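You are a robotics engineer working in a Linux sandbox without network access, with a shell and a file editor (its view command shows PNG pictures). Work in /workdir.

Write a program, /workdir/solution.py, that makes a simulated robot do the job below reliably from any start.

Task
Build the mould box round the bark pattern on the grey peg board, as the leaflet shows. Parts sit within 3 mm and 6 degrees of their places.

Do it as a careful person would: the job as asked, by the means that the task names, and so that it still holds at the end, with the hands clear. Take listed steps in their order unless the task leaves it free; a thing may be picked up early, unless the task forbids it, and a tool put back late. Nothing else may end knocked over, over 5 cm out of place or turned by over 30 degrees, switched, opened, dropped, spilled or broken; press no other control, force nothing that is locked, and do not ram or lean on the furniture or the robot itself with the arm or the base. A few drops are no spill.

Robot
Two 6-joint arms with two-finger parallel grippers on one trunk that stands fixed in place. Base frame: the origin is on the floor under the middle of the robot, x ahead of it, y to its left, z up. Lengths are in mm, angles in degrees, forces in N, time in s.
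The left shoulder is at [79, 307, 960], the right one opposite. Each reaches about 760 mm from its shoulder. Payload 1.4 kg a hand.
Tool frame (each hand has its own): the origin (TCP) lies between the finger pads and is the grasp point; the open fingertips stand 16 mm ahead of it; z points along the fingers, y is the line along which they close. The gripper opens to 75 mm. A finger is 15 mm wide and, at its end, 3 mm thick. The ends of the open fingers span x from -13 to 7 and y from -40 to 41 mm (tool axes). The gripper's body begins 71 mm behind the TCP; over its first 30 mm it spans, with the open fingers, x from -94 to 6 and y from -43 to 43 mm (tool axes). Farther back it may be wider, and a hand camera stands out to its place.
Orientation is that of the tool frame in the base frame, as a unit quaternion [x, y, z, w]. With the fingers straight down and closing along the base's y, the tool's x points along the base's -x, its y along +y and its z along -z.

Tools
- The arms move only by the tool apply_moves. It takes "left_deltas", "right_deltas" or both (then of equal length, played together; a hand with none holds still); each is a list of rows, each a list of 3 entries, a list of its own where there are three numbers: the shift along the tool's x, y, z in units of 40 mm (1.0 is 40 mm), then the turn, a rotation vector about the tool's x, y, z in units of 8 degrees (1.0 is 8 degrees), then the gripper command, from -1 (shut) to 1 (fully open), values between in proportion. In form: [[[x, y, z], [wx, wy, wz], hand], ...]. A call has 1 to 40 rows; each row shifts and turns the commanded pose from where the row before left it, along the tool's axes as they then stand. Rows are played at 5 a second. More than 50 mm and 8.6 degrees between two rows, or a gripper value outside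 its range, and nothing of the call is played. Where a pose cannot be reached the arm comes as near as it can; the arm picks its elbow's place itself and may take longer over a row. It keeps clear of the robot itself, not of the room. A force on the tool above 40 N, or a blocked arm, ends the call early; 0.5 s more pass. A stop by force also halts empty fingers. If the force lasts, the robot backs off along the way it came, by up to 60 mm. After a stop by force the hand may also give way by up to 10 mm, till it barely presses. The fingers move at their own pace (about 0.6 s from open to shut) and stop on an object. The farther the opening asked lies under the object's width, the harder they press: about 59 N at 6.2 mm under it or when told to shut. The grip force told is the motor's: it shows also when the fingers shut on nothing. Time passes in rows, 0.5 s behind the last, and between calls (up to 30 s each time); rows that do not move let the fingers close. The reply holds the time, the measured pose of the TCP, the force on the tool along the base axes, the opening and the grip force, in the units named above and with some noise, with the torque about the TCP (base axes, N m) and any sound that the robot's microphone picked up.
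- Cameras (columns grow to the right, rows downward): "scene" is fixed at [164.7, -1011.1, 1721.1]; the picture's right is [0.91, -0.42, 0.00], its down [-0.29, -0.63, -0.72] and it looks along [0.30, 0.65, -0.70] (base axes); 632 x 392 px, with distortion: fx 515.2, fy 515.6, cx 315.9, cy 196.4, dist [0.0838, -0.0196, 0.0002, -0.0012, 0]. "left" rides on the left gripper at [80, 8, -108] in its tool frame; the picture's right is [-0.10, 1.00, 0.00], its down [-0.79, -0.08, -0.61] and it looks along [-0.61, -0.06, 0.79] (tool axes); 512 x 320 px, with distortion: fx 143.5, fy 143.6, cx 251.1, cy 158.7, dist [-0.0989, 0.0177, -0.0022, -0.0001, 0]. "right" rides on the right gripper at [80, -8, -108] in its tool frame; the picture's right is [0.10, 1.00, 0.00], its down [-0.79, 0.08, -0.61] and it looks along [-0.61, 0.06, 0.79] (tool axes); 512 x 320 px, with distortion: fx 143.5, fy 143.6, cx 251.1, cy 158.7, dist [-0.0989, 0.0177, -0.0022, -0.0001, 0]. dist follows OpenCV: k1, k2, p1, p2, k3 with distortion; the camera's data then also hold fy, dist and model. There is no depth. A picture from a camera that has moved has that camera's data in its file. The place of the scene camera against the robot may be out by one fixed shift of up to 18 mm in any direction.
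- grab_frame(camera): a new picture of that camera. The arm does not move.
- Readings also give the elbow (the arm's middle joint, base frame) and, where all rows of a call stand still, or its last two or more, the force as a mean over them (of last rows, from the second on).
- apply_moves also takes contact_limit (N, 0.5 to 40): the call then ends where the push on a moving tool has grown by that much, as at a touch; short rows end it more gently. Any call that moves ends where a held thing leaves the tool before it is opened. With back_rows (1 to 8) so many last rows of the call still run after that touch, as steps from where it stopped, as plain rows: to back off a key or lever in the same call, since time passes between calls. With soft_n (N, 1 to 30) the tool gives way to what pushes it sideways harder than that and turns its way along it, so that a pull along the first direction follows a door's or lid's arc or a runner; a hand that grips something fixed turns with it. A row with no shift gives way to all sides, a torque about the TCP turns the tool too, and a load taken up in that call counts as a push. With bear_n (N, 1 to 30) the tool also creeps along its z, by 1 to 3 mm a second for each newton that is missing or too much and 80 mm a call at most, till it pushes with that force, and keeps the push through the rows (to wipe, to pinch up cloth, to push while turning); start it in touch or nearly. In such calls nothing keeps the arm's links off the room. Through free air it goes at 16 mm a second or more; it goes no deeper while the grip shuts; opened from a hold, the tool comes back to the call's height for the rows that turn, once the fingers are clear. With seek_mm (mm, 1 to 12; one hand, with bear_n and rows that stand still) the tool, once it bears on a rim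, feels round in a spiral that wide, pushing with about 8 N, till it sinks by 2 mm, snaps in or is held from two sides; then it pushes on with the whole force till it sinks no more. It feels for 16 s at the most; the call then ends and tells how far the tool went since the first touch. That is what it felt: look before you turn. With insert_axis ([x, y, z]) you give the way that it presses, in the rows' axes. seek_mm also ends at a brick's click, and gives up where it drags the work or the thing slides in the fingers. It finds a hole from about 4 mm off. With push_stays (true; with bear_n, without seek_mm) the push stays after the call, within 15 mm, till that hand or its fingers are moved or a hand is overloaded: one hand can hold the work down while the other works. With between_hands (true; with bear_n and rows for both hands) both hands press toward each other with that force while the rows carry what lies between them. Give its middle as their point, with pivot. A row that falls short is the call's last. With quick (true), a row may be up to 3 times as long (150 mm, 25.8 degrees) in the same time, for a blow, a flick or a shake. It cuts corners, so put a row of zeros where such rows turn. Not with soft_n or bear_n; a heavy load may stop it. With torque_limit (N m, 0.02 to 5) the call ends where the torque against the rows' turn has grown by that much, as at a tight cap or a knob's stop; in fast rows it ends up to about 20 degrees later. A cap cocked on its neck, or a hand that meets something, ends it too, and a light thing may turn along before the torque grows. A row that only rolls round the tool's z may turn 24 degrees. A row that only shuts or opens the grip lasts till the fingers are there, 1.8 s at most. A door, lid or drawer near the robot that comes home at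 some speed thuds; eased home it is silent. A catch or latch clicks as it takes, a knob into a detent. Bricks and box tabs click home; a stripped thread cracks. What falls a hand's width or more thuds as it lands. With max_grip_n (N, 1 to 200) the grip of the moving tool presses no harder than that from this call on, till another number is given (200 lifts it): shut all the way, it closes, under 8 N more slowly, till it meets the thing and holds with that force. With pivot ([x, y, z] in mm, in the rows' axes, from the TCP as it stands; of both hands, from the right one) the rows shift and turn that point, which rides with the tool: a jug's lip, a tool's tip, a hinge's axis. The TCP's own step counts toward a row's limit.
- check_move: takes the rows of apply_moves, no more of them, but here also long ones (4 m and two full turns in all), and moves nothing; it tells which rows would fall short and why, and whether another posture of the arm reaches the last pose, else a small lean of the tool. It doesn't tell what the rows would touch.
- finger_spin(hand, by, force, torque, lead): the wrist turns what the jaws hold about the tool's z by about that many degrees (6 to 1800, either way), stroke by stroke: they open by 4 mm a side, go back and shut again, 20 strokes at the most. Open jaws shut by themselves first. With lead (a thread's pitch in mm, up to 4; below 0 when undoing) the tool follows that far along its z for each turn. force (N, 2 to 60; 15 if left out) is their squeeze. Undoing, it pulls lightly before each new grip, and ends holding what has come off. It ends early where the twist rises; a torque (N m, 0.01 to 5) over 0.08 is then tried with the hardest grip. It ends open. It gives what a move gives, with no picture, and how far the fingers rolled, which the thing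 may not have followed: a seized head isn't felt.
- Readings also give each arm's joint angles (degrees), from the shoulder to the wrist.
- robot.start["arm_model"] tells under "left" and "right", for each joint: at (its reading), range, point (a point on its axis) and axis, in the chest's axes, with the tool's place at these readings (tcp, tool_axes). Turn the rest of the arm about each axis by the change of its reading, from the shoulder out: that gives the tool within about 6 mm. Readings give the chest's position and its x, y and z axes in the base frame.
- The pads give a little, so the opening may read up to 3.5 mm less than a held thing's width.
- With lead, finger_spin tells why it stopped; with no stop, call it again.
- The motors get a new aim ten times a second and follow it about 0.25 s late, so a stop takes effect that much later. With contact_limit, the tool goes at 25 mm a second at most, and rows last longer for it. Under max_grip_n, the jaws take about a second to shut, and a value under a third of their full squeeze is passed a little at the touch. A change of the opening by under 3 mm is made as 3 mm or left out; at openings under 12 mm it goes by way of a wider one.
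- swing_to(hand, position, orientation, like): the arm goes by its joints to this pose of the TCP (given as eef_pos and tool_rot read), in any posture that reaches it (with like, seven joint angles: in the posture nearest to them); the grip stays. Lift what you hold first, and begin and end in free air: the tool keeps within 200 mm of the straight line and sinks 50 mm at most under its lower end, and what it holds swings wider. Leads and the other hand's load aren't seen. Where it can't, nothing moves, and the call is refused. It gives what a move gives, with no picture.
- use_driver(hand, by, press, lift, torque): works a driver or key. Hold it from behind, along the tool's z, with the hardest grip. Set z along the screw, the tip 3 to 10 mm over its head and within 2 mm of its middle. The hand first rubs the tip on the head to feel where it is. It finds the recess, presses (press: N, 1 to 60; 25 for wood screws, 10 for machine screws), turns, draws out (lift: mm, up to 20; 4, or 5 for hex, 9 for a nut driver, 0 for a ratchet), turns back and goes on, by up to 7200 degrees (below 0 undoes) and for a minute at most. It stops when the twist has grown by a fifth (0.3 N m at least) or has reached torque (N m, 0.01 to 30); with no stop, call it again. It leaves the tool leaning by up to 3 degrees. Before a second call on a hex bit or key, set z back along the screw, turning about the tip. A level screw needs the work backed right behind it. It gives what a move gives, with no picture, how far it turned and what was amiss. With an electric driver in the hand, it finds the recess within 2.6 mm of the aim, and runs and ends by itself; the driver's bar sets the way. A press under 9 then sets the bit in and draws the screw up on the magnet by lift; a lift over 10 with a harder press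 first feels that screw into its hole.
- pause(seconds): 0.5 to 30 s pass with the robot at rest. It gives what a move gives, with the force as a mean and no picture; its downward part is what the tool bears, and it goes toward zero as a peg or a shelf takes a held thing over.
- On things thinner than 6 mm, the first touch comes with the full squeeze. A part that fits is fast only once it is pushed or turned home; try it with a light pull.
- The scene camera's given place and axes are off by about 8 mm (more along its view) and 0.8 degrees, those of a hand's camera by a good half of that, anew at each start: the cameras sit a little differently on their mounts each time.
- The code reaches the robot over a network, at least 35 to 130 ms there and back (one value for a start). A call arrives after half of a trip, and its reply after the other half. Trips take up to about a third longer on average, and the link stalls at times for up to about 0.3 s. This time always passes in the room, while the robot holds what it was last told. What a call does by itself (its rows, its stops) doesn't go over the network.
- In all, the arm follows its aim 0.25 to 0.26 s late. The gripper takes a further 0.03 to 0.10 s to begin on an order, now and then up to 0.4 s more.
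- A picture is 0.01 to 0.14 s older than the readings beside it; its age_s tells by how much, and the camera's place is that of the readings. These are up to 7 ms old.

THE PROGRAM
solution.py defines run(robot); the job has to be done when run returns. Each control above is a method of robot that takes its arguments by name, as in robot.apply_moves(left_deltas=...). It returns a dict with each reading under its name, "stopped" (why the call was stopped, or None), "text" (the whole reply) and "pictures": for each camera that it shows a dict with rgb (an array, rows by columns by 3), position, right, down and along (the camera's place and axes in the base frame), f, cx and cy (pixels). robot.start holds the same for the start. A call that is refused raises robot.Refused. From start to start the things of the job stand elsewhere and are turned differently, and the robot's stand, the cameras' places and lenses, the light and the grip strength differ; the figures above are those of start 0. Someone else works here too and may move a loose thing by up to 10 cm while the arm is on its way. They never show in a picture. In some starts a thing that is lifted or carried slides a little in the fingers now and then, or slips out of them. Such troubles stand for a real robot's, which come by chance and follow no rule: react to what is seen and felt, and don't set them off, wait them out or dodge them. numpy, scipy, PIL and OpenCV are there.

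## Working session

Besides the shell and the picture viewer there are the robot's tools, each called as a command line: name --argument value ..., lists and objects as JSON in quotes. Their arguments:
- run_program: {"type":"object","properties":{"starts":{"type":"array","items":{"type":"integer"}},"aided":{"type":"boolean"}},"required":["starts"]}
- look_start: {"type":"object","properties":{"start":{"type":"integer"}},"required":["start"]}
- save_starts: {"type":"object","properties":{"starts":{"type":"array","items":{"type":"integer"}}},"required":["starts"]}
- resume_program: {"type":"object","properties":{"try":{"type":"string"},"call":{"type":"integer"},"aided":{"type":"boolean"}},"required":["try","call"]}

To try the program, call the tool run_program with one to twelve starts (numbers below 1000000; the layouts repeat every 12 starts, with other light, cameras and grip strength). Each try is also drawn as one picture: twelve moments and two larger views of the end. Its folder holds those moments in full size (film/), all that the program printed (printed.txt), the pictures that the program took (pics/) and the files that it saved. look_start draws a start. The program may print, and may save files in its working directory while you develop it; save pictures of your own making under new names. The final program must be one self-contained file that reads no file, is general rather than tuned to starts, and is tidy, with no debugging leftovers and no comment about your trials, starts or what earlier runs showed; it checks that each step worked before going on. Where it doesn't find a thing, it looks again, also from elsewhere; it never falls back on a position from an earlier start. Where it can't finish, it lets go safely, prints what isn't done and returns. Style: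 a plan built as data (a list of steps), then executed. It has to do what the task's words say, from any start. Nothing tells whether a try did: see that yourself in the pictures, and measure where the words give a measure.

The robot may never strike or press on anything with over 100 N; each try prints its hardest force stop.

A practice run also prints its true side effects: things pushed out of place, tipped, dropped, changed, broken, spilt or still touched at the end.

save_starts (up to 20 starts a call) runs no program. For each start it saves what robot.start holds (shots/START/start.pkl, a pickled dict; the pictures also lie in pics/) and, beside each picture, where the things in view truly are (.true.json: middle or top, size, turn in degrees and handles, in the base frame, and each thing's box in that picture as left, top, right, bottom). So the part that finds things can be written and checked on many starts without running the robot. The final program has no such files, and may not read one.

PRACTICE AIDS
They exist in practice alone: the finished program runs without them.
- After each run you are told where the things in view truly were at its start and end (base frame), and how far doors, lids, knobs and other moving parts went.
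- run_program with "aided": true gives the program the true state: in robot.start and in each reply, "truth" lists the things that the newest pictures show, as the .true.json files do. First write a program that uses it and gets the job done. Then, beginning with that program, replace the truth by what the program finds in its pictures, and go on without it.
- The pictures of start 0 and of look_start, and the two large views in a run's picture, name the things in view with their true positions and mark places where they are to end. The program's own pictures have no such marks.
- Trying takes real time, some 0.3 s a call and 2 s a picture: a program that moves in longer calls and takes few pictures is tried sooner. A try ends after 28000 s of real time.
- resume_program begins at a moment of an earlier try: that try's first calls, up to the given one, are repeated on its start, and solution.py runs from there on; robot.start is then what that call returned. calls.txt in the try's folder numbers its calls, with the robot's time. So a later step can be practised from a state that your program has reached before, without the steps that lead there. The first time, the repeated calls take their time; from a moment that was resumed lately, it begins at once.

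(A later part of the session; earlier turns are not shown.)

run_program --starts '[60,61,62,63,64,65,66,67,68,69,70,71]' --aided true

```text
start 60: the program ran to its end; ended at 914 s after 658 calls; force stops 0; side effects: none; picture: runs/024_start60/film.png
truly, at the start (base frame, mm): peg board middle [482.0, -165.0, 762.0], turned 96.0 degrees; corner post middle [685.0, -340.0, 773.0], turned -38.0 degrees; corner post middle [657.0, -135.0, 773.0], turned -63.0 degrees; corner post middle [764.0, -420.0, 773.0], turned 170.0 degrees; corner post middle [414.0, -518.0, 773.0], turned -83.0 degrees; long mould wall middle [561.0, 221.0, 777.0], turned -2.0 degrees; notched mould wall middle [559.0, 171.0, 777.0], turned -2.0 degrees; long mould wall middle [558.0, 121.0, 777.0], turned -2.0 degrees; notched mould wall middle [556.0, 71.0, 777.0], turned -2.0 degrees; bark pattern middle [410.0, 51.0, 749.0], turned 124.0 degrees; wooden bridge middle [397.0, -391.0, 750.0], turned 78.0 degrees; sprue pin middle [698.0, -235.0, 774.0], turned 170.0 degrees; vent pin middle [501.0, -403.0, 779.0], turned -109.0 degrees; silicone beaker middle [465.0, 440.0, 918.0], turned -90.0 degrees; air filter middle [465.0, 365.0, 896.0], turned -90.0 degrees; blue pump valve middle [555.0, 380.0, 905.0], turned -90.0 degrees
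truly, at the end (base frame, mm): peg board middle [482.0, -165.0, 762.0], turned 96.0 degrees; corner post middle [440.0, -240.0, 795.0], turned 6.0 degrees; corner post middle [425.0, -100.0, 795.0], turned -83.0 degrees; corner post middle [524.0, -90.0, 795.0], turned -174.0 degrees; corner post middle [539.0, -229.0, 795.0], turned 96.0 degrees; long mould wall middle [432.0, -169.0, 793.0], turned -84.0 degrees; notched mould wall middle [475.0, -95.0, 793.0], turned 6.0 degrees; long mould wall middle [532.0, -160.0, 793.0], turned -84.0 degrees; notched mould wall middle [490.0, -234.0, 793.0], turned 6.0 degrees; bark pattern middle [482.0, -165.0, 771.0], turned 96.0 degrees; wooden bridge middle [483.0, -164.0, 820.0], turned -84.0 degrees; sprue pin middle [481.0, -143.0, 814.0], turned 168.0 degrees; vent pin middle [485.0, -188.0, 814.0], turned -95.0 degrees; air filter middle [465.0, 365.0, 896.0], turned -90.0 degrees; silicone beaker middle [465.0, 440.0, 918.0], turned -90.0 degrees; blue pump valve middle [555.0, 380.0, 905.0], turned -90.0 degrees
The mould box is built.

start 61: the program ran to its end; ended at 905 s after 602 calls; force stops 0; side effects: none; picture: runs/024_start61/film.png
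truly, at the start (base frame, mm): peg board middle [389.0, -177.0, 762.0], turned -16.0 degrees; corner post middle [487.0, -411.0, 773.0], turned 166.0 degrees; corner post middle [584.0, -526.0, 773.0], turned -52.0 degrees; corner post middle [626.0, -71.0, 773.0], turned 148.0 degrees; corner post middle [628.0, -299.0, 773.0], turned -12.0 degrees; long mould wall middle [545.0, 205.0, 777.0], turned 5.0 degrees; notched mould wall middle [550.0, 155.0, 777.0], turned 5.0 degrees; long mould wall middle [554.0, 105.0, 777.0], turned 5.0 degrees; notched mould wall middle [559.0, 55.0, 777.0], turned 5.0 degrees; bark pattern middle [362.0, 95.0, 749.0], turned 1.0 degrees; wooden bridge middle [308.0, -470.0, 750.0], turned -100.0 degrees; sprue pin middle [384.0, -519.0, 774.0], turned 142.0 degrees; vent pin middle [381.0, -416.0, 779.0], turned -85.0 degrees; silicone beaker middle [365.0, 440.0, 918.0], turned -90.0 degrees; air filter middle [365.0, 365.0, 896.0], turned -90.0 degrees; blue pump valve middle [455.0, 380.0, 905.0], turned -90.0 degrees
truly, at the end (base frame, mm): peg board middle [389.0, -176.0, 762.0], turned -16.0 degrees; corner post middle [336.0, -109.0, 795.0], turned -106.0 degrees; corner post middle [308.0, -205.0, 795.0], turned -16.0 degrees; corner post middle [471.0, -148.0, 795.0], turned 164.0 degrees; corner post middle [443.0, -244.0, 795.0], turned 74.0 degrees; long mould wall middle [403.0, -129.0, 793.0], turned -16.0 degrees; notched mould wall middle [323.0, -157.0, 793.0], turned -106.0 degrees; long mould wall middle [377.0, -224.0, 793.0], turned -16.0 degrees; notched mould wall middle [457.0, -196.0, 793.0], turned 74.0 degrees; bark pattern middle [389.0, -177.0, 771.0], turned -16.0 degrees; wooden bridge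 middle [389.0, -176.0, 820.0], turned -16.0 degrees; sprue pin middle [368.0, -170.0, 814.0], turned 140.0 degrees; vent pin middle [412.0, -182.0, 814.0], turned -62.0 degrees; air filter middle [365.0, 365.0, 896.0], turned -90.0 degrees; silicone beaker middle [365.0, 440.0, 918.0], turned -90.0 degrees; blue pump valve middle [455.0, 380.0, 905.0], turned -90.0 degrees
The mould box is built.

start 62: the program ran to its end; ended at 1071 s after 754 calls; force stops 0; side effects: none; picture: runs/024_start62/film.png
truly, at the start (base frame, mm): peg board middle [523.0, 39.0, 762.0], turned 176.0 degrees; corner post middle [565.0, -116.0, 773.0], turned 34.0 degrees; corner post middle [438.0, -215.0, 773.0], turned 77.0 degrees; corner post middle [432.0, -270.0, 773.0], turned 6.0 degrees; corner post middle [686.0, -115.0, 773.0], turned -30.0 degrees; long mould wall middle [628.0, 363.0, 777.0], turned -24.0 degrees; notched mould wall middle [607.0, 317.0, 777.0], turned -24.0 degrees; long mould wall middle [586.0, 272.0, 777.0], turned -24.0 degrees; notched mould wall middle [566.0, 226.0, 777.0], turned -24.0 degrees; bark pattern middle [401.0, 202.0, 749.0], turned -30.0 degrees; wooden bridge middle [354.0, -262.0, 750.0], turned 67.0 degrees; sprue pin middle [693.0, -214.0, 774.0], turned 131.0 degrees; small slotted disc middle [436.0, -515.0, 752.0], turned -73.0 degrees; large slotted disc middle [441.0, -645.0, 752.0], turned -90.0 degrees; spacer tube middle [528.0, -495.0, 750.0], turned -90.0 degrees; spacer tube middle [528.0, -440.0, 750.0], turned -90.0 degrees
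truly, at the end (base frame, mm): peg board middle [486.0, 59.0, 762.0], turned -170.0 degrees; corner post middle [546.0, 120.0, 795.0], turned -170.0 degrees; corner post middle [426.0, -3.0, 795.0], turned 10.0 degrees; corner post middle [564.0, 22.0, 795.0], turned 101.0 degrees; corner post middle [409.0, 96.0, 795.0], turned -79.0 degrees; long mould wall middle [495.0, 9.0, 793.0], turned 10.0 degrees; notched mould wall middle [555.0, 71.0, 793.0], turned -80.0 degrees; long mould wall middle [477.0, 108.0, 793.0], turned 10.0 degrees; notched mould wall middle [418.0, 47.0, 793.0], turned -80.0 degrees; bark pattern middle [486.0, 59.0, 771.0], turned 10.0 degrees; wooden bridge middle [488.0, 60.0, 820.0], turned 10.0 degrees; sprue pin middle [466.0, 56.0, 814.0], turned 171.0 degrees; vent pin middle [512.0, 65.0, 814.0], turned -113.0 degrees; air filter middle [416.0, 565.0, 896.0], turned -90.0 degrees; silicone beaker middle [416.0, 640.0, 918.0], turned -90.0 degrees; small slotted disc middle [436.0, -515.0, 752.0], turned -73.0 degrees
The mould box is built.

start 63: the program ran to its end; ended at 939 s after 672 calls; force stops 0; side effects: none; picture: runs/024_start63/film.png
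truly, at the start (base frame, mm): peg board middle [496.0, -110.0, 762.0], turned -89.0 degrees; corner post middle [621.0, -148.0, 773.0], turned 70.0 degrees; corner post middle [581.0, -403.0, 773.0], turned -100.0 degrees; corner post middle [337.0, -133.0, 773.0], turned 45.0 degrees; corner post middle [641.0, -213.0, 773.0], turned -37.0 degrees; long mould wall middle [538.0, 222.0, 777.0], turned 1.0 degrees; notched mould wall middle [539.0, 172.0, 777.0], turned 1.0 degrees; long mould wall middle [539.0, 122.0, 777.0], turned 1.0 degrees; notched mould wall middle [540.0, 72.0, 777.0], turned 1.0 degrees; bark pattern middle [421.0, 227.0, 749.0], turned 175.0 degrees; wooden bridge middle [619.0, -276.0, 750.0], turned 171.0 degrees; sprue pin middle [675.0, -26.0, 774.0], turned 11.0 degrees; vent pin middle [431.0, -340.0, 779.0], turned -95.0 degrees; air filter middle [415.0, 415.0, 896.0], turned -90.0 degrees; silicone beaker middle [415.0, 490.0, 918.0], turned -90.0 degrees; blue pump valve middle [505.0, 430.0, 905.0], turned -90.0 degrees
truly, at the end (base frame, mm): peg board middle [496.0, -110.0, 762.0], turned -89.0 degrees; corner post middle [545.0, -39.0, 795.0], turned -179.0 degrees; corner post middle [444.0, -41.0, 795.0], turned -89.0 degrees; corner post middle [548.0, -179.0, 795.0], turned 91.0 degrees; corner post middle [448.0, -181.0, 795.0], turned 1.0 degrees; long mould wall middle [446.0, -111.0, 793.0], turned -89.0 degrees; notched mould wall middle [495.0, -40.0, 793.0], turned 1.0 degrees; long mould wall middle [546.0, -109.0, 793.0], turned 91.0 degrees; notched mould wall middle [498.0, -179.0, 793.0], turned 1.0 degrees; bark pattern middle [496.0, -110.0, 771.0], turned 92.0 degrees; wooden bridge middle [496.0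, -111.0, 820.0], turned -89.0 degrees; sprue pin middle [496.0, -89.0, 814.0], turned -35.0 degrees; vent pin middle [496.0, -135.0, 814.0], turned -82.0 degrees; air filter middle [415.0, 415.0, 896.0], turned -90.0 degrees; silicone beaker middle [415.0, 490.0, 918.0], turned -90.0 degrees; blue pump valve middle [505.0, 430.0, 905.0], turned -90.0 degrees
The mould box is built.

start 64: the program ran to its end; ended at 8367 s after 8377 calls; force stops 0; side effects: none; picture: runs/024_start64/film.png
truly, at the start (base frame, mm): peg board middle [627.0, 35.0, 762.0], turned 5.0 degrees; corner post middle [640.0, -259.0, 773.0], turned 49.0 degrees; corner post middle [467.0, -7.0, 773.0], turned 67.0 degrees; corner post middle [521.0, -331.0, 773.0], turned 121.0 degrees; corner post middle [752.0, -262.0, 773.0], turned -56.0 degrees; long mould wall middle [586.0, 332.0, 777.0], turned -25.0 degrees; notched mould wall middle [565.0, 287.0, 777.0], turned -25.0 degrees; long mould wall middle [544.0, 242.0, 777.0], turned -25.0 degrees; notched mould wall middle [523.0, 196.0, 777.0], turned -25.0 degrees; bark pattern middle [388.0, 286.0, 749.0], turned 76.0 degrees; wooden bridge middle [667.0, -92.0, 750.0], turned 178.0 degrees; sprue pin middle [553.0, -174.0, 774.0], turned -82.0 degrees; vent pin middle [416.0, -152.0, 779.0], turned -85.0 degrees; air filter middle [465.0, 565.0, 896.0], turned -90.0 degrees; small slotted disc middle [486.0, -515.0, 752.0], turned -73.0 degrees; blue pump valve middle [555.0, 580.0, 905.0], turned -90.0 degrees
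truly, at the end (base frame, mm): peg board middle [587.0, 43.0, 762.0], turned 25.0 degrees; corner post middle [672.0, 27.0, 795.0], turned 115.0 degrees; corner post middle [545.0, -32.0, 795.0], turned 25.0 degrees; corner post middle [503.0, 59.0, 795.0], turned 115.0 degrees; corner post middle [630.0, 118.0, 795.0], turned -155.0 degrees; long mould wall middle [586.0, 332.0, 777.0], turned -25.0 degrees; notched mould wall middle [565.0, 287.0, 777.0], turned -25.0 degrees; long mould wall middle [544.0, 242.0, 777.0], turned -25.0 degrees; notched mould wall middle [409.0, 143.0, 771.0], turned -89.0 degrees; bark pattern middle [588.0, 43.0, 771.0], turned 25.0 degrees; wooden bridge middle [667.0, -92.0, 750.0], turned 178.0 degrees; sprue pin middle [553.0, -174.0, 774.0], turned -82.0 degrees; vent pin middle [416.0, -152.0, 779.0], turned -85.0 degrees; air filter middle [465.0, 565.0, 896.0], turned -90.0 degrees; small slotted disc middle [486.0, -515.0, 752.0], turned -73.0 degrees; silicone beaker middle [465.0, 640.0, 918.0], turned -90.0 degrees
Trying again: the left arm cannot reach that far.
Trying again: the notched wall does not go in.
Trying again: the notched wall does not go in.
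Trying again: the notched wall does not go in.
Trying again: the notched wall does not go in.
Trying again: the notched wall does not go in.
Trying again: the notched wall does not go in.
Trying again: the notched wall does not go in.
Trying again: the notched wall does not go in.
Trying again: the notched wall does not go in.
Trying again: the notched wall does not go in.
Trying again: the notched wall does not go in.
Trying again: the notched wall does not go in.
Trying again: the notched wall has slid in the fingers.
Trying again: the notched wall does not go in.
Trying again: the notched wall does not go in.
Trying again: the notched wall does not go in.
Trying again: the notched wall does not go in.
Trying again: the notched wall does not go in.
Trying again: the notched wall does not go in.
Trying again: the notched wall does not go in.
Trying again: the notched wall does not go in.
Trying again: the notched wall does not go in.
Trying again: the notched wall does not go in.
Trying again: the notched wall does not go in.
Trying again: the notched wall does not go in.
Trying again: the notched wall does not go in.
Trying again: the notched wall does not go in.
Trying again: the notched wall does not go in.
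Trying again: the notched wall does not go in.
Trying again: the notched wall does not go in.
Trying again: the notched wall does not go in.
Trying again: the notched wall does not go in.
Trying again: the notched wall does not go in.
Trying again: the notched wall does not go in.
Trying again: the notched wall does not go in.
Trying again: the notched wall does not go in.
Trying again: the notched wall does not go in.
Trying again: the notched wall does not go in.
Trying again: the notched wall has slid in the fingers.
Trying again: the notched wall does not go in.
Trying again: the notched wall does not go in.
Not done: slide the notched walls into the grooves; slide the long walls into the grooves; lay the bridge in the notches; put the sprue pin in the red hole; put the vent pin in the yellow hole; check the box from three sides.

start 65: the program ran to its end; ended at 978 s after 683 calls; force stops 0; side effects: none; picture: runs/024_start65/film.png
truly, at the start (base frame, mm): peg board middle [507.0, -82.0, 762.0], turned -84.0 degrees; corner post middle [365.0, -182.0, 773.0], turned 72.0 degrees; corner post middle [585.0, -497.0, 773.0], turned -87.0 degrees; corner post middle [694.0, -126.0, 773.0], turned 43.0 degrees; corner post middle [641.0, -315.0, 773.0], turned -87.0 degrees; long mould wall middle [544.0, 224.0, 777.0], turned -6.0 degrees; notched mould wall middle [539.0, 175.0, 777.0], turned -6.0 degrees; long mould wall middle [534.0, 125.0, 777.0], turned -6.0 degrees; notched mould wall middle [528.0, 75.0, 777.0], turned -6.0 degrees; bark pattern middle [389.0, 258.0, 749.0], turned 174.0 degrees; wooden bridge middle [497.0, -417.0, 750.0], turned -176.0 degrees; sprue pin middle [700.0, -269.0, 774.0], turned 179.0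 degrees; vent pin middle [393.0, -331.0, 779.0], turned -118.0 degrees; pin block middle [407.0, -304.0, 758.0], turned -118.0 degrees; air filter middle [415.0, 415.0, 896.0], turned -90.0 degrees; wall rack middle [536.0, 150.0, 750.0], turned -96.0 degrees
truly, at the end (base frame, mm): peg board middle [507.0, -82.0, 762.0], turned -84.0 degrees; corner post middle [549.0, -7.0, 795.0], turned -173.0 degrees; corner post middle [465.0, -156.0, 795.0], turned 6.0 degrees; corner post middle [564.0, -146.0, 795.0], turned 96.0 degrees; corner post middle [449.0, -17.0, 795.0], turned -84.0 degrees; long mould wall middle [457.0, -87.0, 793.0], turned -84.0 degrees; notched mould wall middle [500.0, -12.0, 793.0], turned 6.0 degrees; long mould wall middle [557.0, -77.0, 793.0], turned -84.0 degrees; notched mould wall middle [515.0, -151.0, 793.0], turned 6.0 degrees; bark pattern middle [507.0, -82.0, 771.0], turned 97.0 degrees; wooden bridge middle [507.0, -82.0, 820.0], turned -84.0 degrees; sprue pin middle [505.0, -59.0, 814.0], turned -114.0 degrees; vent pin middle [510.0, -105.0, 814.0], turned -125.0 degrees; air filter middle [415.0, 415.0, 896.0], turned -90.0 degrees; silicone beaker middle [415.0, 490.0, 918.0], turned -90.0 degrees; blue pump valve middle [505.0, 430.0, 905.0], turned -90.0 degrees
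Trying again: the bridge has slid in the fingers.
Trying again: the bridge has slid in the fingers.
The mould box is built.

start 66: the program ran to its end; ended at 674 s after 457 calls; force stops 0; side effects: none; picture: runs/024_start66/film.png
truly, at the start (base frame, mm): peg board middle [576.0, -49.0, 762.0], turned -77.0 degrees; corner post middle [406.0, -212.0, 773.0], turned -150.0 degrees; corner post middle [670.0, -329.0, 773.0], turned -98.0 degrees; corner post middle [410.0, -130.0, 773.0], turned 157.0 degrees; corner post middle [686.0, -413.0, 773.0], turned -132.0 degrees; long mould wall middle [562.0, 268.0, 777.0], turned -9.0 degrees; notched mould wall middle [555.0, 218.0, 777.0], turned -9.0 degrees; long mould wall middle [547.0, 169.0, 777.0], turned -9.0 degrees; notched mould wall middle [540.0, 119.0, 777.0], turned -9.0 degrees; bark pattern middle [538.0, 347.0, 749.0], turned -8.0 degrees; wooden bridge middle [561.0, -431.0, 750.0], turned -8.0 degrees; sprue pin middle [587.0, -240.0, 774.0], turned 104.0 degrees; vent pin middle [490.0, -286.0, 779.0], turned -125.0 degrees; air filter middle [465.0, 465.0, 896.0], turned -90.0 degrees; silicone beaker middle [466.0, 540.0, 918.0], turned -90.0 degrees; blue pump valve middle [555.0, 480.0, 905.0], turned -90.0 degrees
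truly, at the end (base frame, mm): peg board middle [533.0, -47.0, 762.0], turned -57.0 degrees; corner post middle [537.0, 39.0, 795.0], turned -147.0 degrees; corner post middle [453.0, -15.0, 795.0], turned -56.0 degrees; corner post middle [613.0, -78.0, 795.0], turned 123.0 degrees; corner post middle [730.0, -383.0, 755.0], turned -172.0 degrees; long mould wall middle [562.0, 268.0, 777.0], turned -9.0 degrees; notched mould wall middle [555.0, 218.0, 777.0], turned -9.0 degrees; long mould wall middle [547.0, 169.0, 777.0], turned -9.0 degrees; notched mould wall middle [540.0, 119.0, 777.0], turned -9.0 degrees; bark pattern middle [534.0, -47.0, 771.0], turned -56.0 degrees; wooden bridge middle [561.0, -431.0, 750.0], turned -8.0 degrees; sprue pin middle [587.0, -240.0, 774.0], turned 104.0 degrees; vent pin middle [490.0, -286.0, 779.0], turned -125.0 degrees; air filter middle [465.0, 465.0, 896.0], turned -90.0 degrees; silicone beaker middle [466.0, 540.0, 918.0], turned -90.0 degrees; blue pump valve middle [555.0, 480.0, 905.0], turned -90.0 degrees
Trying again: the right arm stopped in row 5 (right hand): the held thing left the tool; the commanded pose is now the measured one.
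Stopping: no hand has a way to go on.
Not done: set the four posts on their pegs; slide the notched walls into the grooves; slide the long walls into the grooves; lay the bridge in the notches; put the sprue pin in the red hole; put the vent pin in the yellow hole; check the box from three sides.

start 67: the program ran to its end; ended at 880 s after 595 calls; force stops 0; side effects: none; picture: runs/024_start67/film.png
truly, at the start (base frame, mm): peg board middle [503.0, 24.0, 762.0], turned -92.0 degrees; corner post middle [527.0, -129.0, 773.0], turned 44.0 degrees; corner post middle [598.0, -372.0, 773.0], turned -171.0 degrees; corner post middle [636.0, -78.0, 773.0], turned -147.0 degrees; corner post middle [426.0, -120.0, 773.0], turned -38.0 degrees; long mould wall middle [581.0, 338.0, 777.0], turned -9.0 degrees; notched mould wall middle [573.0, 288.0, 777.0], turned -9.0 degrees; long mould wall middle [565.0, 239.0, 777.0], turned -9.0 degrees; notched mould wall middle [556.0, 190.0, 777.0], turned -9.0 degrees; bark pattern middle [428.0, 249.0, 749.0], turned 176.0 degrees; wooden bridge middle [532.0, -248.0, 750.0], turned 73.0 degrees; sprue pin middle [644.0, -131.0, 774.0], turned 131.0 degrees; vent pin middle [415.0, -281.0, 779.0], turned -96.0 degrees; air filter middle [416.0, 515.0, 896.0], turned -90.0 degrees; silicone beaker middle [416.0, 590.0, 918.0], turned -90.0 degrees; blue pump valve middle [506.0, 530.0, 905.0], turned -90.0 degrees
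truly, at the end (base frame, mm): peg board middle [503.0, 24.0, 762.0], turned -92.0 degrees; corner post middle [551.0, -47.0, 795.0], turned 89.0 degrees; corner post middle [555.0, 92.0, 795.0], turned 178.0 degrees; corner post middle [455.0, 95.0, 795.0], turned -91.0 degrees; corner post middle [451.0, -45.0, 795.0], turned -1.0 degrees; long mould wall middle [553.0, 22.0, 793.0], turned -92.0 degrees; notched mould wall middle [502.0, -46.0, 793.0], turned -1.0 degrees; long mould wall middle [453.0, 24.0, 793.0], turned -92.0 degrees; notched mould wall middle [506.0, 94.0, 793.0], turned -2.0 degrees; bark pattern middle [503.0, 24.0, 771.0], turned 89.0 degrees; wooden bridge middle [504.0, 25.0, 820.0], turned 89.0 degrees; sprue pin middle [504.0, 4.0, 814.0], turned 177.0 degrees; vent pin middle [505.0, 50.0, 814.0], turned -62.0 degrees; air filter middle [416.0, 515.0, 896.0], turned -90.0 degrees; silicone beaker middle [416.0, 590.0, 918.0], turned -90.0 degrees; blue pump valve middle [506.0, 530.0, 905.0], turned -90.0 degrees
The mould box is built.

start 68: the program ran to its end; ended at 897 s after 634 calls; force stops 0; side effects: none; picture: runs/024_start68/film.png
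truly, at the start (base frame, mm): peg board middle [359.0, -168.0, 762.0], turned -80.0 degrees; corner post middle [553.0, -285.0, 773.0], turned 13.0 degrees; corner post middle [534.0, -459.0, 773.0], turned 117.0 degrees; corner post middle [546.0, -27.0, 773.0], turned 52.0 degrees; corner post middle [538.0, -351.0, 773.0], turned -141.0 degrees; long mould wall middle [536.0, 214.0, 777.0], turned -5.0 degrees; notched mould wall middle [531.0, 164.0, 777.0], turned -5.0 degrees; long mould wall middle [526.0, 114.0, 777.0], turned -5.0 degrees; notched mould wall middle [522.0, 64.0, 777.0], turned -5.0 degrees; bark pattern middle [525.0, -210.0, 749.0], turned -19.0 degrees; wooden bridge middle [305.0, -404.0, 750.0], turned 72.0 degrees; sprue pin middle [501.0, -515.0, 774.0], turned 86.0 degrees; vent pin middle [408.0, -454.0, 779.0], turned -81.0 degrees; air filter middle [365.0, 365.0, 896.0], turned -90.0 degrees; silicone beaker middle [365.0, 440.0, 918.0], turned -90.0 degrees; blue pump valve middle [455.0, 380.0, 905.0], turned -90.0 degrees
truly, at the end (base frame, mm): peg board middle [359.0, -168.0, 762.0], turned -80.0 degrees; corner post middle [396.0, -91.0, 795.0], turned -170.0 degrees; corner post middle [298.0, -108.0, 795.0], turned -80.0 degrees; corner post middle [420.0, -229.0, 795.0], turned 100.0 degrees; corner post middle [321.0, -245.0, 795.0], turned 10.0 degrees; long mould wall middle [310.0, -176.0, 793.0], turned -80.0 degrees; notched mould wall middle [347.0, -99.0, 793.0], turned 10.0 degrees; long mould wall middle [409.0, -161.0, 793.0], turned -80.0 degrees; notched mould wall middle [372.0, -237.0, 793.0], turned 10.0 degrees; bark pattern middle [359.0, -168.0, 771.0], turned 100.0 degrees; wooden bridge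 middle [359.0, -167.0, 820.0], turned -80.0 degrees; sprue pin middle [356.0, -145.0, 814.0], turned -179.0 degrees; vent pin middle [364.0, -190.0, 814.0], turned -50.0 degrees; air filter middle [365.0, 365.0, 896.0], turned -90.0 degrees; silicone beaker middle [365.0, 440.0, 918.0], turned -90.0 degrees; blue pump valve middle [455.0, 380.0, 905.0], turned -90.0 degrees
The mould box is built.

start 69: the program ran to its end; ended at 1136 s after 748 calls; force stops 0; side effects: none; picture: runs/024_start69/film.png
truly, at the start (base frame, mm): peg board middle [495.0, -148.0, 762.0], turned -27.0 degrees; corner post middle [364.0, -498.0, 773.0], turned 139.0 degrees; corner post middle [416.0, -557.0, 773.0], turned 21.0 degrees; corner post middle [300.0, -214.0, 773.0], turned -6.0 degrees; corner post middle [595.0, -338.0, 773.0], turned 169.0 degrees; long mould wall middle [589.0, 170.0, 777.0], turned -38.0 degrees; notched mould wall middle [558.0, 131.0, 777.0], turned -38.0 degrees; long mould wall middle [527.0, 92.0, 777.0], turned -38.0 degrees; notched mould wall middle [496.0, 53.0, 777.0], turned -38.0 degrees; bark pattern middle [338.0, 68.0, 749.0], turned -97.0 degrees; wooden bridge middle [287.0, -349.0, 750.0], turned 90.0 degrees; sprue pin middle [322.0, -153.0, 774.0], turned -129.0 degrees; vent pin middle [424.0, -402.0, 779.0], turned -87.0 degrees; silicone beaker middle [365.0, 440.0, 918.0], turned -90.0 degrees; air filter middle [365.0, 365.0, 896.0], turned -90.0 degrees; blue pump valve middle [455.0, 380.0, 905.0], turned -90.0 degrees
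truly, at the end (base frame, mm): peg board middle [495.0, -148.0, 762.0], turned -27.0 degrees; corner post middle [455.0, -72.0, 795.0], turned -117.0 degrees; corner post middle [535.0, -224.0, 795.0], turned 63.0 degrees; corner post middle [410.0, -161.0, 795.0], turned -27.0 degrees; corner post middle [580.0, -135.0, 795.0], turned 153.0 degrees; long mould wall middle [473.0, -193.0, 793.0], turned -27.0 degrees; notched mould wall middle [432.0, -117.0, 793.0], turned -117.0 degrees; long mould wall middle [518.0, -104.0, 793.0], turned -27.0 degrees; notched mould wall middle [558.0, -179.0, 793.0], turned 63.0 degrees; bark pattern middle [495.0, -148.0, 771.0], turned 154.0 degrees; wooden bridge middle [496.0, -149.0, 820.0], turned 153.0 degrees; sprue pin middle [516.0, -159.0, 814.0], turned 150.0 degrees; vent pin middle [475.0, -138.0, 814.0], turned -59.0 degrees; air filter middle [365.0, 365.0, 896.0], turned -90.0 degrees; silicone beaker middle [365.0, 440.0, 918.0], turned -90.0 degrees; blue pump valve middle [455.0, 380.0, 905.0], turned -90.0 degrees
Trying again: the pattern has slid in the fingers.
Trying again: the right arm cannot reach that far.
The mould box is built.

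start 70: the program did not end by itself; ended at 639 s after 381 calls; force stops 0; side effects: none; picture: runs/024_start70/film.png
truly, at the start (base frame, mm): peg board middle [406.0, -167.0, 762.0], turned -82.0 degrees; corner post middle [262.0, -196.0, 773.0], turned 47.0 degrees; corner post middle [405.0, -492.0, 773.0], turned 55.0 degrees; corner post middle [554.0, -187.0, 773.0], turned 57.0 degrees; corner post middle [549.0, -313.0, 773.0], turned 144.0 degrees; long mould wall middle [520.0, 146.0, 777.0], turned -4.0 degrees; notched mould wall middle [517.0, 96.0, 777.0], turned -4.0 degrees; long mould wall middle [514.0, 47.0, 777.0], turned -4.0 degrees; notched mould wall middle [511.0, -3.0, 777.0], turned -4.0 degrees; bark pattern middle [381.0, 18.0, 749.0], turned 39.0 degrees; wooden bridge middle [338.0, -438.0, 750.0], turned 85.0 degrees; sprue pin middle [537.0, -135.0, 774.0], turned 118.0 degrees; vent pin middle [501.0, -451.0, 779.0], turned -70.0 degrees; silicone beaker middle [365.0, 440.0, 918.0], turned -90.0 degrees; air filter middle [365.0, 365.0, 896.0], turned -90.0 degrees; blue pump valve middle [455.0, 380.0, 905.0], turned -90.0 degrees
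truly, at the end (base frame, mm): peg board middle [406.0, -167.0, 762.0], turned -82.0 degrees; corner post middle [446.0, -91.0, 795.0], turned -171.0 degrees; corner post middle [367.0, -244.0, 795.0], turned 8.0 degrees; corner post middle [317.0, -31.0, 755.0], turned -99.0 degrees; corner post middle [347.0, -105.0, 795.0], turned -82.0 degrees; long mould wall middle [520.0, 146.0, 777.0], turned -4.0 degrees; notched mould wall middle [517.0, 96.0, 777.0], turned -4.0 degrees; long mould wall middle [514.0, 47.0, 777.0], turned -4.0 degrees; notched mould wall middle [511.0, -3.0, 777.0], turned -4.0 degrees; bark pattern middle [406.0, -167.0, 771.0], turned 98.0 degrees; wooden bridge middle [338.0, -438.0, 750.0], turned 85.0 degrees; sprue pin middle [537.0, -135.0, 774.0], turned 118.0 degrees; vent pin middle [501.0, -451.0, 779.0], turned -70.0 degrees; wall rack middle [516.0, 72.0, 750.0], turned -94.0 degrees; pin block middle [490.0, -423.0, 758.0], turned -70.0 degrees; air filter middle [365.0, 365.0, 896.0], turned -90.0 degrees
Trying again: the pattern is not where it was.
Trying again: the right arm stopped in row 5 (right hand): the held thing left the tool; the commanded pose is now the measured one.
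Trying again: the right arm stopped in row 5 (right hand): the held thing left the tool; the commanded pose is now the measured one.

start 71: the program ran to its end; ended at 1009 s after 714 calls; force stops 0; side effects: none; picture: runs/024_start71/film.png
truly, at the start (base frame, mm): peg board middle [468.0, -152.0, 762.0], turned -65.0 degrees; corner post middle [553.0, -344.0, 773.0], turned -100.0 degrees; corner post middle [612.0, -387.0, 773.0], turned -119.0 degrees; corner post middle [694.0, -491.0, 773.0], turned 154.0 degrees; corner post middle [644.0, -244.0, 773.0], turned -11.0 degrees; long mould wall middle [512.0, 176.0, 777.0], turned -1.0 degrees; notched mould wall middle [510.0, 126.0, 777.0], turned -1.0 degrees; long mould wall middle [509.0, 76.0, 777.0], turned -1.0 degrees; notched mould wall middle [508.0, 26.0, 777.0], turned -1.0 degrees; bark pattern middle [371.0, 185.0, 749.0], turned 170.0 degrees; wooden bridge middle [274.0, -85.0, 750.0], turned 76.0 degrees; sprue pin middle [322.0, -352.0, 774.0], turned 163.0 degrees; vent pin middle [483.0, -411.0, 779.0], turned -93.0 degrees; silicone beaker middle [365.0, 440.0, 918.0], turned -90.0 degrees; air filter middle [365.0, 365.0, 896.0], turned -90.0 degrees; blue pump valve middle [455.0, 380.0, 905.0], turned -90.0 degrees
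truly, at the end (base frame, mm): peg board middle [468.0, -152.0, 762.0], turned -65.0 degrees; corner post middle [544.0, -194.0, 795.0], turned 115.0 degrees; corner post middle [394.0, -109.0, 795.0], turned -65.0 degrees; corner post middle [484.0, -67.0, 795.0], turned -155.0 degrees; corner post middle [452.0, -237.0, 795.0], turned 25.0 degrees; long mould wall middle [423.0, -173.0, 793.0], turned -65.0 degrees; notched mould wall middle [439.0, -89.0, 793.0], turned 25.0 degrees; long mould wall middle [514.0, -132.0, 793.0], turned -65.0 degrees; notched mould wall middle [498.0, -216.0, 793.0], turned 25.0 degrees; bark pattern middle [469.0, -152.0, 771.0], turned 115.0 degrees; wooden bridge middle [468.0, -151.0, 820.0], turned -65.0 degrees; sprue pin middle [459.0, -131.0, 814.0], turned -115.0 degrees; vent pin middle [478.0, -173.0, 814.0], turned -87.0 degrees; air filter middle [365.0, 365.0, 896.0], turned -90.0 degrees; silicone beaker middle [365.0, 440.0, 918.0], turned -90.0 degrees; blue pump valve middle [455.0, 380.0, 905.0], turned -90.0 degrees
The mould box is built.
```

```bash
cd /workdir; ls runs/024_start70 | head; tail -5 runs/024_start70/printed.txt | cut -c1-200; tail -3 runs/024_start70/calls.txt | cut -c1-200; grep -A300 "left the tool" runs/024_start70/debug.txt | grep -v "pressed\|settled\|watch" | cut -c1-190 | tail -42
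```

```text
calls.txt
debug.txt
film
film.png
pics
printed.txt
solution.py
Trying again: the pattern is not where it was.
Trying again: the right arm stopped in row 5 (right hand): the held thing left the tool; the commanded pose is now the measured one.
Trying again: the right arm stopped in row 5 (right hand): the held thing left the tool; the commanded pose is now the measured one.
379 637.6 s swing_to
380 638.7 s pause
381 638.7 s grab_frame
[252 418s]    cands post [30. 30. 66.] 20 0.93 0.35 [642.2  41.6 769.2] yaw -14 tilt 22 | 0.91 0.29 [591.7   0.2 767.1] yaw 5 tilt 2
[252 418s]    cands post [66. 30. 30.] 0 1.65 0.52 [ 575.5 -234.5  754.8] yaw -53 tilt 89 | 1.14 0.35 [ 716.7 -268.4  757. ] yaw -71 tilt 89
[252 418s]    cands post [66. 30. 30.] 20 1.09 0.40 [ 575.8 -237.6  763.3] yaw -25 tilt 89 | 1.16 0.29 [ 698.5 -276.8  778.9] yaw -70 tilt 88
[252 418s] ADOPT post12 [ 576.9 -235.3  752.8] yaw -54 tilt 90
[252 418s]       truth {'centre': [549.0, -253.0, 755.0], 'yaw': -54.0, 'tilt': 90} est centre [ 550.2 -254.6  752.7]
[252 418s] PICK post10 right [ 406.9 -494.8  738.1] yaw 55 tilt 1 pitch 15>15 tcp [ 0.  0. 36.] cost 1.6 -> [ 368.6 -244.4  759.4] yaw 8 tilt 0 seat
[256 453s]   pic 52 r board0:0.75 post10:0.63   
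[259 455s]   pic 53 r board0:0.80 post10:0.58   
[265 463s]   hold 29.8 [-0.1 -0.5  0.   0.1 -0.1  0.1]
[268 466s]   pic 54 r board0:0.78 post10:0.72  inhand [-0.4  0.2  0.4 -0.1  0.1  0.1] err [ 0.4 -1.4  1.6] tilt 1/0
[276 480s]   pic 55 r board0:0.86,0.84 post10:0.61,0.84  inhand [-0.7  0.2  1.6  0.  -1.3  0.3] err [-0.3  0.6  1.7] tilt 1/2
[280 485s]   pic 57 r board0:0.82,0.83 post10:0.77,0.83  inhand [-0.5  0.2  1.6 -0.1 -1.4  0.3] err [-0.5  0.3  1.2] tilt 0/1
[290 495s]   pic 59 r board0:0.83,0.84 post10:0.74,0.69  inhand [-0.2  0.2  1.7 -0.1 -1.5  0.3] err [-0.4  0.   1.3] tilt 1/1
[295 500s]   pic 61 r board0:0.84,0.84 post10:0.78,0.76  inhand [-0.2  0.2  1.7 -0.2 -1.5  0.4] err [-0.6 -0.1  0.8] tilt 1/1
[309 515s]   pic 63 r board0:0.83,0.85 post10:0.52,0.68   
[309 515s]   SEATED post10 [-0.3 -0.2  1.1 -0.4  0.6 -1.3]
[309 515s] PICK post12 right [ 577.8 -235.3  753.4] yaw -54 tilt 90 pitch 15>15 tcp [ 0.   5.8 34.6] cost 18.2 -> [368.6   3.5 753.3] yaw -120 tilt 90 stage
[316 537s]   pic 65 r board0:0.87 post12:0.66   
[319 540s]   pic 66 r board0:0.84 post12:0.57   
[323 546s]   hold 29.8 [-0.2 -0.6  0.4  0.2 -0.1 -0.3]
[326 548s]   pic 67 r board0:0.82 post12:0.55  inhand [-0.6  0.   0.1  0.2  0.1  0.3] err [ 1.  -0.6  0.5] tilt 89/89
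[334 560s]   pic 68 r post12:0.56,-  inhand [-0.5 -0.   0.6  0.3 -0.   0.2] err [-1.3 -0.1  2.4] tilt 90/92
[346 574s]   pic 70 r board0:0.83,0.93 post12:0.58,0.72   
[346 574s] PICK post12 right [369.1   4.3 752.9] yaw -120 tilt 90 pitch -35>55 tcp [ 0.   4.9 36.4] cost 10.2 -> [ 467.4 -230.1  760. ] yaw 98 tilt 0 seat
[353 597s]   pic 72 r board0:0.88 post12:0.68   
[356 600s]   pic 73 r board0:0.92 post12:0.67   
[360 605s]   hold 29.6 [-0.2 -0.8  1.   0.4 -0.1  0.1]
[363 608s]    votes post12 [0. 0. 0. 0. 0. 0. 0. 0.]
[363 608s]   pic 74 r board0:0.91 post12:0.60  inhand [-2.8  5.3  4.9 74.   0.  51.7] err [-1.7 -0.3 -0.2] tilt 90/89
[364 611s]    !! stopped in row 5 (right hand): the held thing left the tool; the commanded pose is now the measured one []
[364 611s] PRINT Trying again: the right arm stopped in row 5 (right hand): the held thing left the tool; the commanded pose is now the measured one.
[373 628s]   pic 75 l   
[377 633s]   pic 76 l   
[381 638s]   pic 77 l   
[381 638s]    cands post [30. 30. 66.] 0.0 0.78 0.29 [ 319.7 -218.4  738. ] yaw 6 tilt 0 | 0.81 0.23 [282.8 -33.9 738.1] yaw -58 tilt 0
[381 638s]    cands post [30. 30. 66.] 0 0.78 0.34 [ 349.1 -215.6  736.4] yaw -177 tilt 27 | 0.81 0.29 [300.7 -36.3 743. ] yaw -159 tilt 18
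[381 638s]    cands post [30. 30. 66.] 20 0.97 0.33 [459.3  75.7 828.1] yaw 10 tilt 167 | 0.90 0.31 [483.6  15.4 815.2] yaw -5 tilt 175
[381 638s]    cands post [66. 30. 30.] 0 1.73 0.61 [347.1 -15.8 754.2] yaw -98 tilt 92 | 0.75 0.33 [632.3  85.4 751.7] yaw 13 tilt 92
[381 638s]    cands post [66. 30. 30.] 20 0.99 0.63 [347.5 -16.  755. ] yaw -65 tilt 90 | 0.81 0.31 [592.8  70.2 746.1] yaw -162 tilt 86
[381 638s]    votes post12 [ 0.   0.2  0.5 -1.1 -1.   0.4  0.6  0.3]
[381 638s] ADOPT post12 [348.  -16.5 753.5] yaw -180 tilt 90
[381 638s]       truth {'centre': [317.0, -31.0, 755.0], 'yaw': -99.0, 'tilt': 90} est centre [318.  -30.3 753.4]
```

```bash
cd /workdir && grep -n "PICK\|SEATED\|PRINT\|votes\|ADOPT post\|hold" runs/024_start64/debug.txt | cut -c1-190 | head -48; grep -h END runs/024_*/debug.txt
```

```text
23:[62 72s] ADOPT post9 [470.2  -3.9 738. ] yaw 67 tilt 0
24:[62 72s] ADOPT post10 [ 525.8 -328.3  738.1] yaw 121 tilt 1
25:[62 72s] ADOPT post11 [ 644.6 -255.1  737.9] yaw 49 tilt 0
26:[62 72s] ADOPT post12 [ 756.4 -258.5  738.1] yaw -58 tilt 0
28:[62 72s]    votes vent14 [0. 0.]
29:[62 72s]    votes vent14 [0. 0.]
32:[62 72s] PICK board0 left [629.6  39.8 737.3] yaw 5 tilt 0 pitch 25>25 tcp [-72.5  50.   42.4] cost 5.7 -> [589.   50.6 737.3] yaw 25 tilt 0 stage
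38:[74 115s]   hold 9.9 [ 0.5 -0.3 -0.1  0.2  0.4 -0. ]
59:[97 139s] PICK post9 right [470.5  -3.1 737.8] yaw 67 tilt 0 pitch 20>20 tcp [ 0.  0. 50.] cost 3.1 -> [ 409.9 -330.1  737.4] yaw -8 tilt 0 stage
63:[112 162s]   hold 29.6 [ 0.7  0.3  1.6 -0.5 -0.1 -0.1]
70:[133 189s] PICK pattern6 left [389.1 291.5 738. ] yaw 76 tilt 0 pitch 40>40 tcp [-10.3   0.   20.3] cost 5.2 -> [589.   48.5 758.8] yaw 25 tilt 0 seat
74:[147 210s]   hold 51.1 [ 0.4  0.1 -0.1 -0.1  0.1  0.1]
82:[175 249s]   SEATED pattern6 [ 0.1  0.   1.4  0.8 -0.7  0.7]
83:[175 249s] PICK post11 right [ 644.5 -255.1  736.9] yaw 49 tilt 0 pitch 55>55 tcp [ 0.   9.  62.3] cost 9.7 -> [673.5  32.5 758.2] yaw 115 tilt 0 seat
87:[191 301s]   hold 29.6 [-1.3 -0.1 -1.4 -0.   0.  -0.1]
100:[241 359s]   SEATED post11 [ 0.1 -0.5  0.4 -0.3 -0.5  0. ]
101:[241 359s] PICK post10 right [ 525.7 -328.5  737.2] yaw 121 tilt 1 pitch 20>20 tcp [ 0.  0. 36.] cost 12.1 -> [400.   20.  736.8] yaw 135 tilt 0 stage
105:[255 400s]   hold 29.6 [-1.4 -0.3 -1.1 -0.2  0.3  0. ]
112:[279 429s] PICK post10 left [399.5  20.4 737.6] yaw 135 tilt 0 pitch 40>40 tcp [ 0.  0. 36.] cost 4.4 -> [631.7 123.4 758.5] yaw -155 tilt 0 seat
116:[295 465s]   hold 29.6 [ 0.3  0.5 -0.5 -0.4  0.3  0.2]
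120:[310 487s]    votes post10 [ 0.  -2.5  0.8 -3.7 -4.  -3.3 -3.2 -1.3]
124:[319 496s]    votes post10 [0. 0. 0. 0. 0. 0. 0. 0.]
126:[320 499s] PRINT Trying again: the left arm cannot reach that far.
135:[348 542s]   SEATED post10 [-1.8 -0.2  1.5  0.1  0.3  1.9]
136:[348 542s] PICK post9 right [ 411.2 -330.9  737.8] yaw -8 tilt 0 pitch 25>25 tcp [ 0.  0. 36.] cost 1.9 -> [546.4 -25.8 759. ] yaw 25 tilt 0 seat
140:[364 570s]   hold 29.6 [ 1.5 -1.   1.3 -0.2  0.4  0. ]
149:[391 607s]   SEATED post9 [-0.4  0.1  1.2  0.4  0.5  0.5]
150:[391 607s] PICK post12 right [ 757.  -258.   737.4] yaw -55 tilt 1 pitch 65>65 tcp [  0.  -10.   60.6] cost 22.8 -> [400. 180. 737.] yaw -60 tilt 0 stage
154:[406 640s]   hold 29.6 [-0.  -0.2  0.3 -0.1 -0.  -0.1]
161:[426 668s] PICK post12 left [401.5 182.1 736.5] yaw -60 tilt 0 pitch 45>45 tcp [ 0.  0. 50.] cost 6.3 -> [631.7 123.2 758.6] yaw -155 tilt 0 seat
165:[444 699s]   hold 29.6 [ 1.8  1.1  0.9 -0.1  0.3  0.3]
182:[501 761s]   SEATED post12 [ 0.1 -0.1  1.4 -0.1 -0.   0.3]
183:[501 761s] PICK notchedW3 left [525.4 201.6 743.5] yaw -25 tilt 0 pitch 30>30 tcp [ 0.  0. 34.] cost 2.9 -> [525.4  19.5 758.9] yaw -65 tilt 0 seat
187:[515 781s]   hold 8.2 [ 1.1 -0.2 -0.3  0.4  0.3 -0.1]
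235:[686 938s] PRINT Trying again: the notched wall does not go in.
242:[706 966s] PICK notchedW3 left [400.7  58.5 738. ] yaw -89 tilt 0 pitch 30>30 tcp [ 0.  0. 34.] cost 2.4 -> [525.5  19.2 758.7] yaw -65 tilt 0 seat
246:[720 985s]   hold 8.2 [-0.8  0.5 -0.9  0.1 -0.2  0.2]
294:[898 1149s] PRINT Trying again: the notched wall does not go in.
301:[920 1178s] PICK notchedW3 left [402.1  57.9 737.9] yaw -89 tilt 0 pitch 30>30 tcp [ 0.  0. 34.] cost 2.3 -> [525.5  19.3 758.5] yaw -65 tilt 0 seat
305:[932 1195s]   hold 8.2 [ 0.4  0.5  0.8  0.   0.1 -0.2]
353:[1095 1350s] PRINT Trying again: the notched wall does not go in.
360:[1116 1379s] PICK notchedW3 left [400.6 159.6 738.1] yaw -75 tilt 1 pitch 31>30 tcp [ 0.  0. 34.] cost 2.4 -> [525.3  19.3 758.6] yaw -65 tilt 0 seat
364:[1128 1397s]   hold 8.2 [ 0.2  0.8  0.6 -0.   0.1  0.3]
412:[1303 1564s] PRINT Trying again: the notched wall does not go in.
419:[1324 1593s] PICK notchedW3 left [401.8  58.3 738.1] yaw -90 tilt 0 pitch 30>30 tcp [ 0.  0. 34.] cost 2.3 -> [525.7  19.2 758.5] yaw -65 tilt 0 seat
423:[1340 1615s]   hold 8.2 [ 1.   0.4  0.7  0.3  0.1 -0.3]
471:[1503 1764s] PRINT Trying again: the notched wall does not go in.
478:[1523 1791s] PICK notchedW3 left [401.7 159.2 737.9] yaw -74 tilt 0 pitch 30>30 tcp [ 0.  0. 34.] cost 2.3 -> [525.5  19.2 758.6] yaw -65 tilt 0 seat
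[658 913s] END real 1336 133 pics
[602 905s] END real 1367 129 pics
[754 1071s] END real 1562 159 pics
[672 939s] END real 1368 141 pics
[8377 8366s] END real 10718 2184 pics
[683 978s] END real 1449 143 pics
[457 673s] END real 1216 103 pics
[595 879s] END real 1358 125 pics
[634 896s] END real 1327 137 pics
[748 1136s] END real 1602 163 pics
[714 1009s] END real 1501 157 pics
```

```bash
cd /workdir && sed -n '101,135p' runs/024_start64/debug.txt | cut -c1-170; grep -c "votes post" runs/024_*/debug.txt; free -g | head -2; ls -la runs/024_start64/pics.pkl; du -sh runs
```

```text
[241 359s] PICK post10 right [ 525.7 -328.5  737.2] yaw 121 tilt 1 pitch 20>20 tcp [ 0.  0. 36.] cost 12.1 -> [400.   20.  736.8] yaw 135 tilt 0 stage
[249 393s]   pic 52 r board0:0.76 post10:0.56   
[252 396s]   pic 53 r board0:0.71 post10:0.52   
[254 398s]   settled [-0.6 -0.5 -0.3] rot [ 0.3 -0.5  0.1] 
[255 400s]   hold 29.6 [-1.4 -0.3 -1.1 -0.2  0.3  0. ]
[258 402s]   pic 54 r board0:0.66 post10:0.53  inhand [-1.5  0.  -1.5 -0.5  0.5  0.2] err [ 0.8 -3.   1. ] tilt 1/1
[263 413s]   watch (array([281.4, 170. , 864.7]), '257')
[266 414s]   pic 55 r post10:0.57,0.80  inhand [-1.8  0.  -1.4 -0.5  0.2  0. ] err [-0.9  0.2  1.5] tilt 0/1
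[272 423s]   settled [-0.9  0.2  0.5] rot [-0.5 -0.2  0.1] 
[273 425s]   pressed [0.1 0.6 7.4] lag [ 0.2  1.4  0.4 -1.4  0.5  0.2] F [-2.6, -2.8, 5.5] open 29.6
[279 429s]   pic 57 r board0:0.79,0.82 *longW1:0.33,- post10:0.51,0.62   
[279 429s] PICK post10 left [399.5  20.4 737.6] yaw 135 tilt 0 pitch 40>40 tcp [ 0.  0. 36.] cost 4.4 -> [631.7 123.4 758.5] yaw -155 tilt 0 seat
[288 457s]   pic 59 l board0:0.80 post10:0.72   
[291 460s]   pic 60 l board0:0.75 post10:0.59   
[294 464s]   settled [ 0.7 -0.1 -0.2] rot [ 0.3 -0.4 -0.2] 
[295 465s]   hold 29.6 [ 0.3  0.5 -0.5 -0.4  0.3  0.2]
[298 468s]   pic 61 l board0:0.69 post10:0.60  inhand [ 0.2 -0.2 -0.2 -0.3  0.6  0.1] err [-1.  -1.2  1.1] tilt 1/1
[303 481s]   watch (array([457.8, -37.3, 867.6]), '294')
[306 482s]   pic 62 l board0:0.83,0.61 post10:0.67,0.72  inhand [ 0.1 -0.2  0.3 -0.5  0.8  0.1] err [0.6 0.9 1.6] tilt 1/1
[310 487s]    votes post10 [ 0.  -2.5  0.8 -3.7 -4.  -3.3 -3.2 -1.3]
[310 487s]   pic 64 l board0:0.82,0.61 post10:0.67,0.64  inhand [ 0.  -0.1  0.2 -0.6  1.   0.1] err [-0.   0.6  1.1] tilt 1/0
[315 494s]   settled [ 0.3 -0.1  1.8] rot [-0.2 -0.4  0. ] 
[316 495s]   pressed [ 2.4 -2.7 11.7] lag [ 0.2  1.6  0.4 -0.8  0.4 -0.3] F [2.7, -2.7, 4.7] open 29.6
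[319 496s]    votes post10 [0. 0. 0. 0. 0. 0. 0. 0.]
[319 496s]   pic 66 l board0:0.88,0.58 post10:0.69,0.65  inhand [  0.1  -0.1   0.1 116.7   0.9 136.5] err [0.2 1.  1.3] tilt 1/2
[320 499s] PRINT Trying again: the left arm cannot reach that far.
[321 500s] ONWARD 1.8288217780229676 [504.3  65.2 758.9] yaw -65 tilt 0 True
[328 520s]   watch (array([458.7, -72.7, 867. ]), '201')
[331 521s]   pic 68 l board0:0.78,0.76 post10:0.75,0.30  inhand [  0.2  -0.2   0.  116.9   1.3 136.2] err [-0.3 -0.5  1.5] tilt 1/0
[335 529s]   pic 70 l board0:0.69,0.73 post10:0.72,0.71  inhand [  0.8  -0.3  -0.3 117.3   1.2 135.8] err [-0.7  0.4  0.6] tilt 1/1
[340 535s]   settled [-0.   0.5  1.7] rot [-0.2 -0.4  0.1] 
[341 536s]   pressed [-0.5  1.7  0. ] lag [-0.1  0.5 -0.  -1.  -0.   0.2] F [-1.5, 1.7, 1.3] open 29.6
[342 538s]   pressed [-1.   1.1  9.8] lag [-0.1  1.9  0.2 -2.3  1.   0.1] F [-2.2, 3.5, 7.1] open 29.6
[348 542s]   pic 72 l board0:0.63,0.74 post10:0.61,0.81   
[348 542s]   SEATED post10 [-1.8 -0.2  1.5  0.1  0.3  1.9]
runs/024_start60/debug.txt:0
runs/024_start61/debug.txt:0
runs/024_start62/debug.txt:6
runs/024_start63/debug.txt:0
runs/024_start64/debug.txt:2
runs/024_start65/debug.txt:0
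runs/024_start66/debug.txt:2
runs/024_start67/debug.txt:0
runs/024_start68/debug.txt:0
runs/024_start69/debug.txt:0
runs/024_start70/debug.txt:3
runs/024_start71/debug.txt:0
               total        used        free      shared  buff/cache   available
Mem:               3           0           3           0           0           3
-rw-r--r-- 1 agent agent 476105973 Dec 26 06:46 runs/024_start64/pics.pkl
4.3G	runs
```

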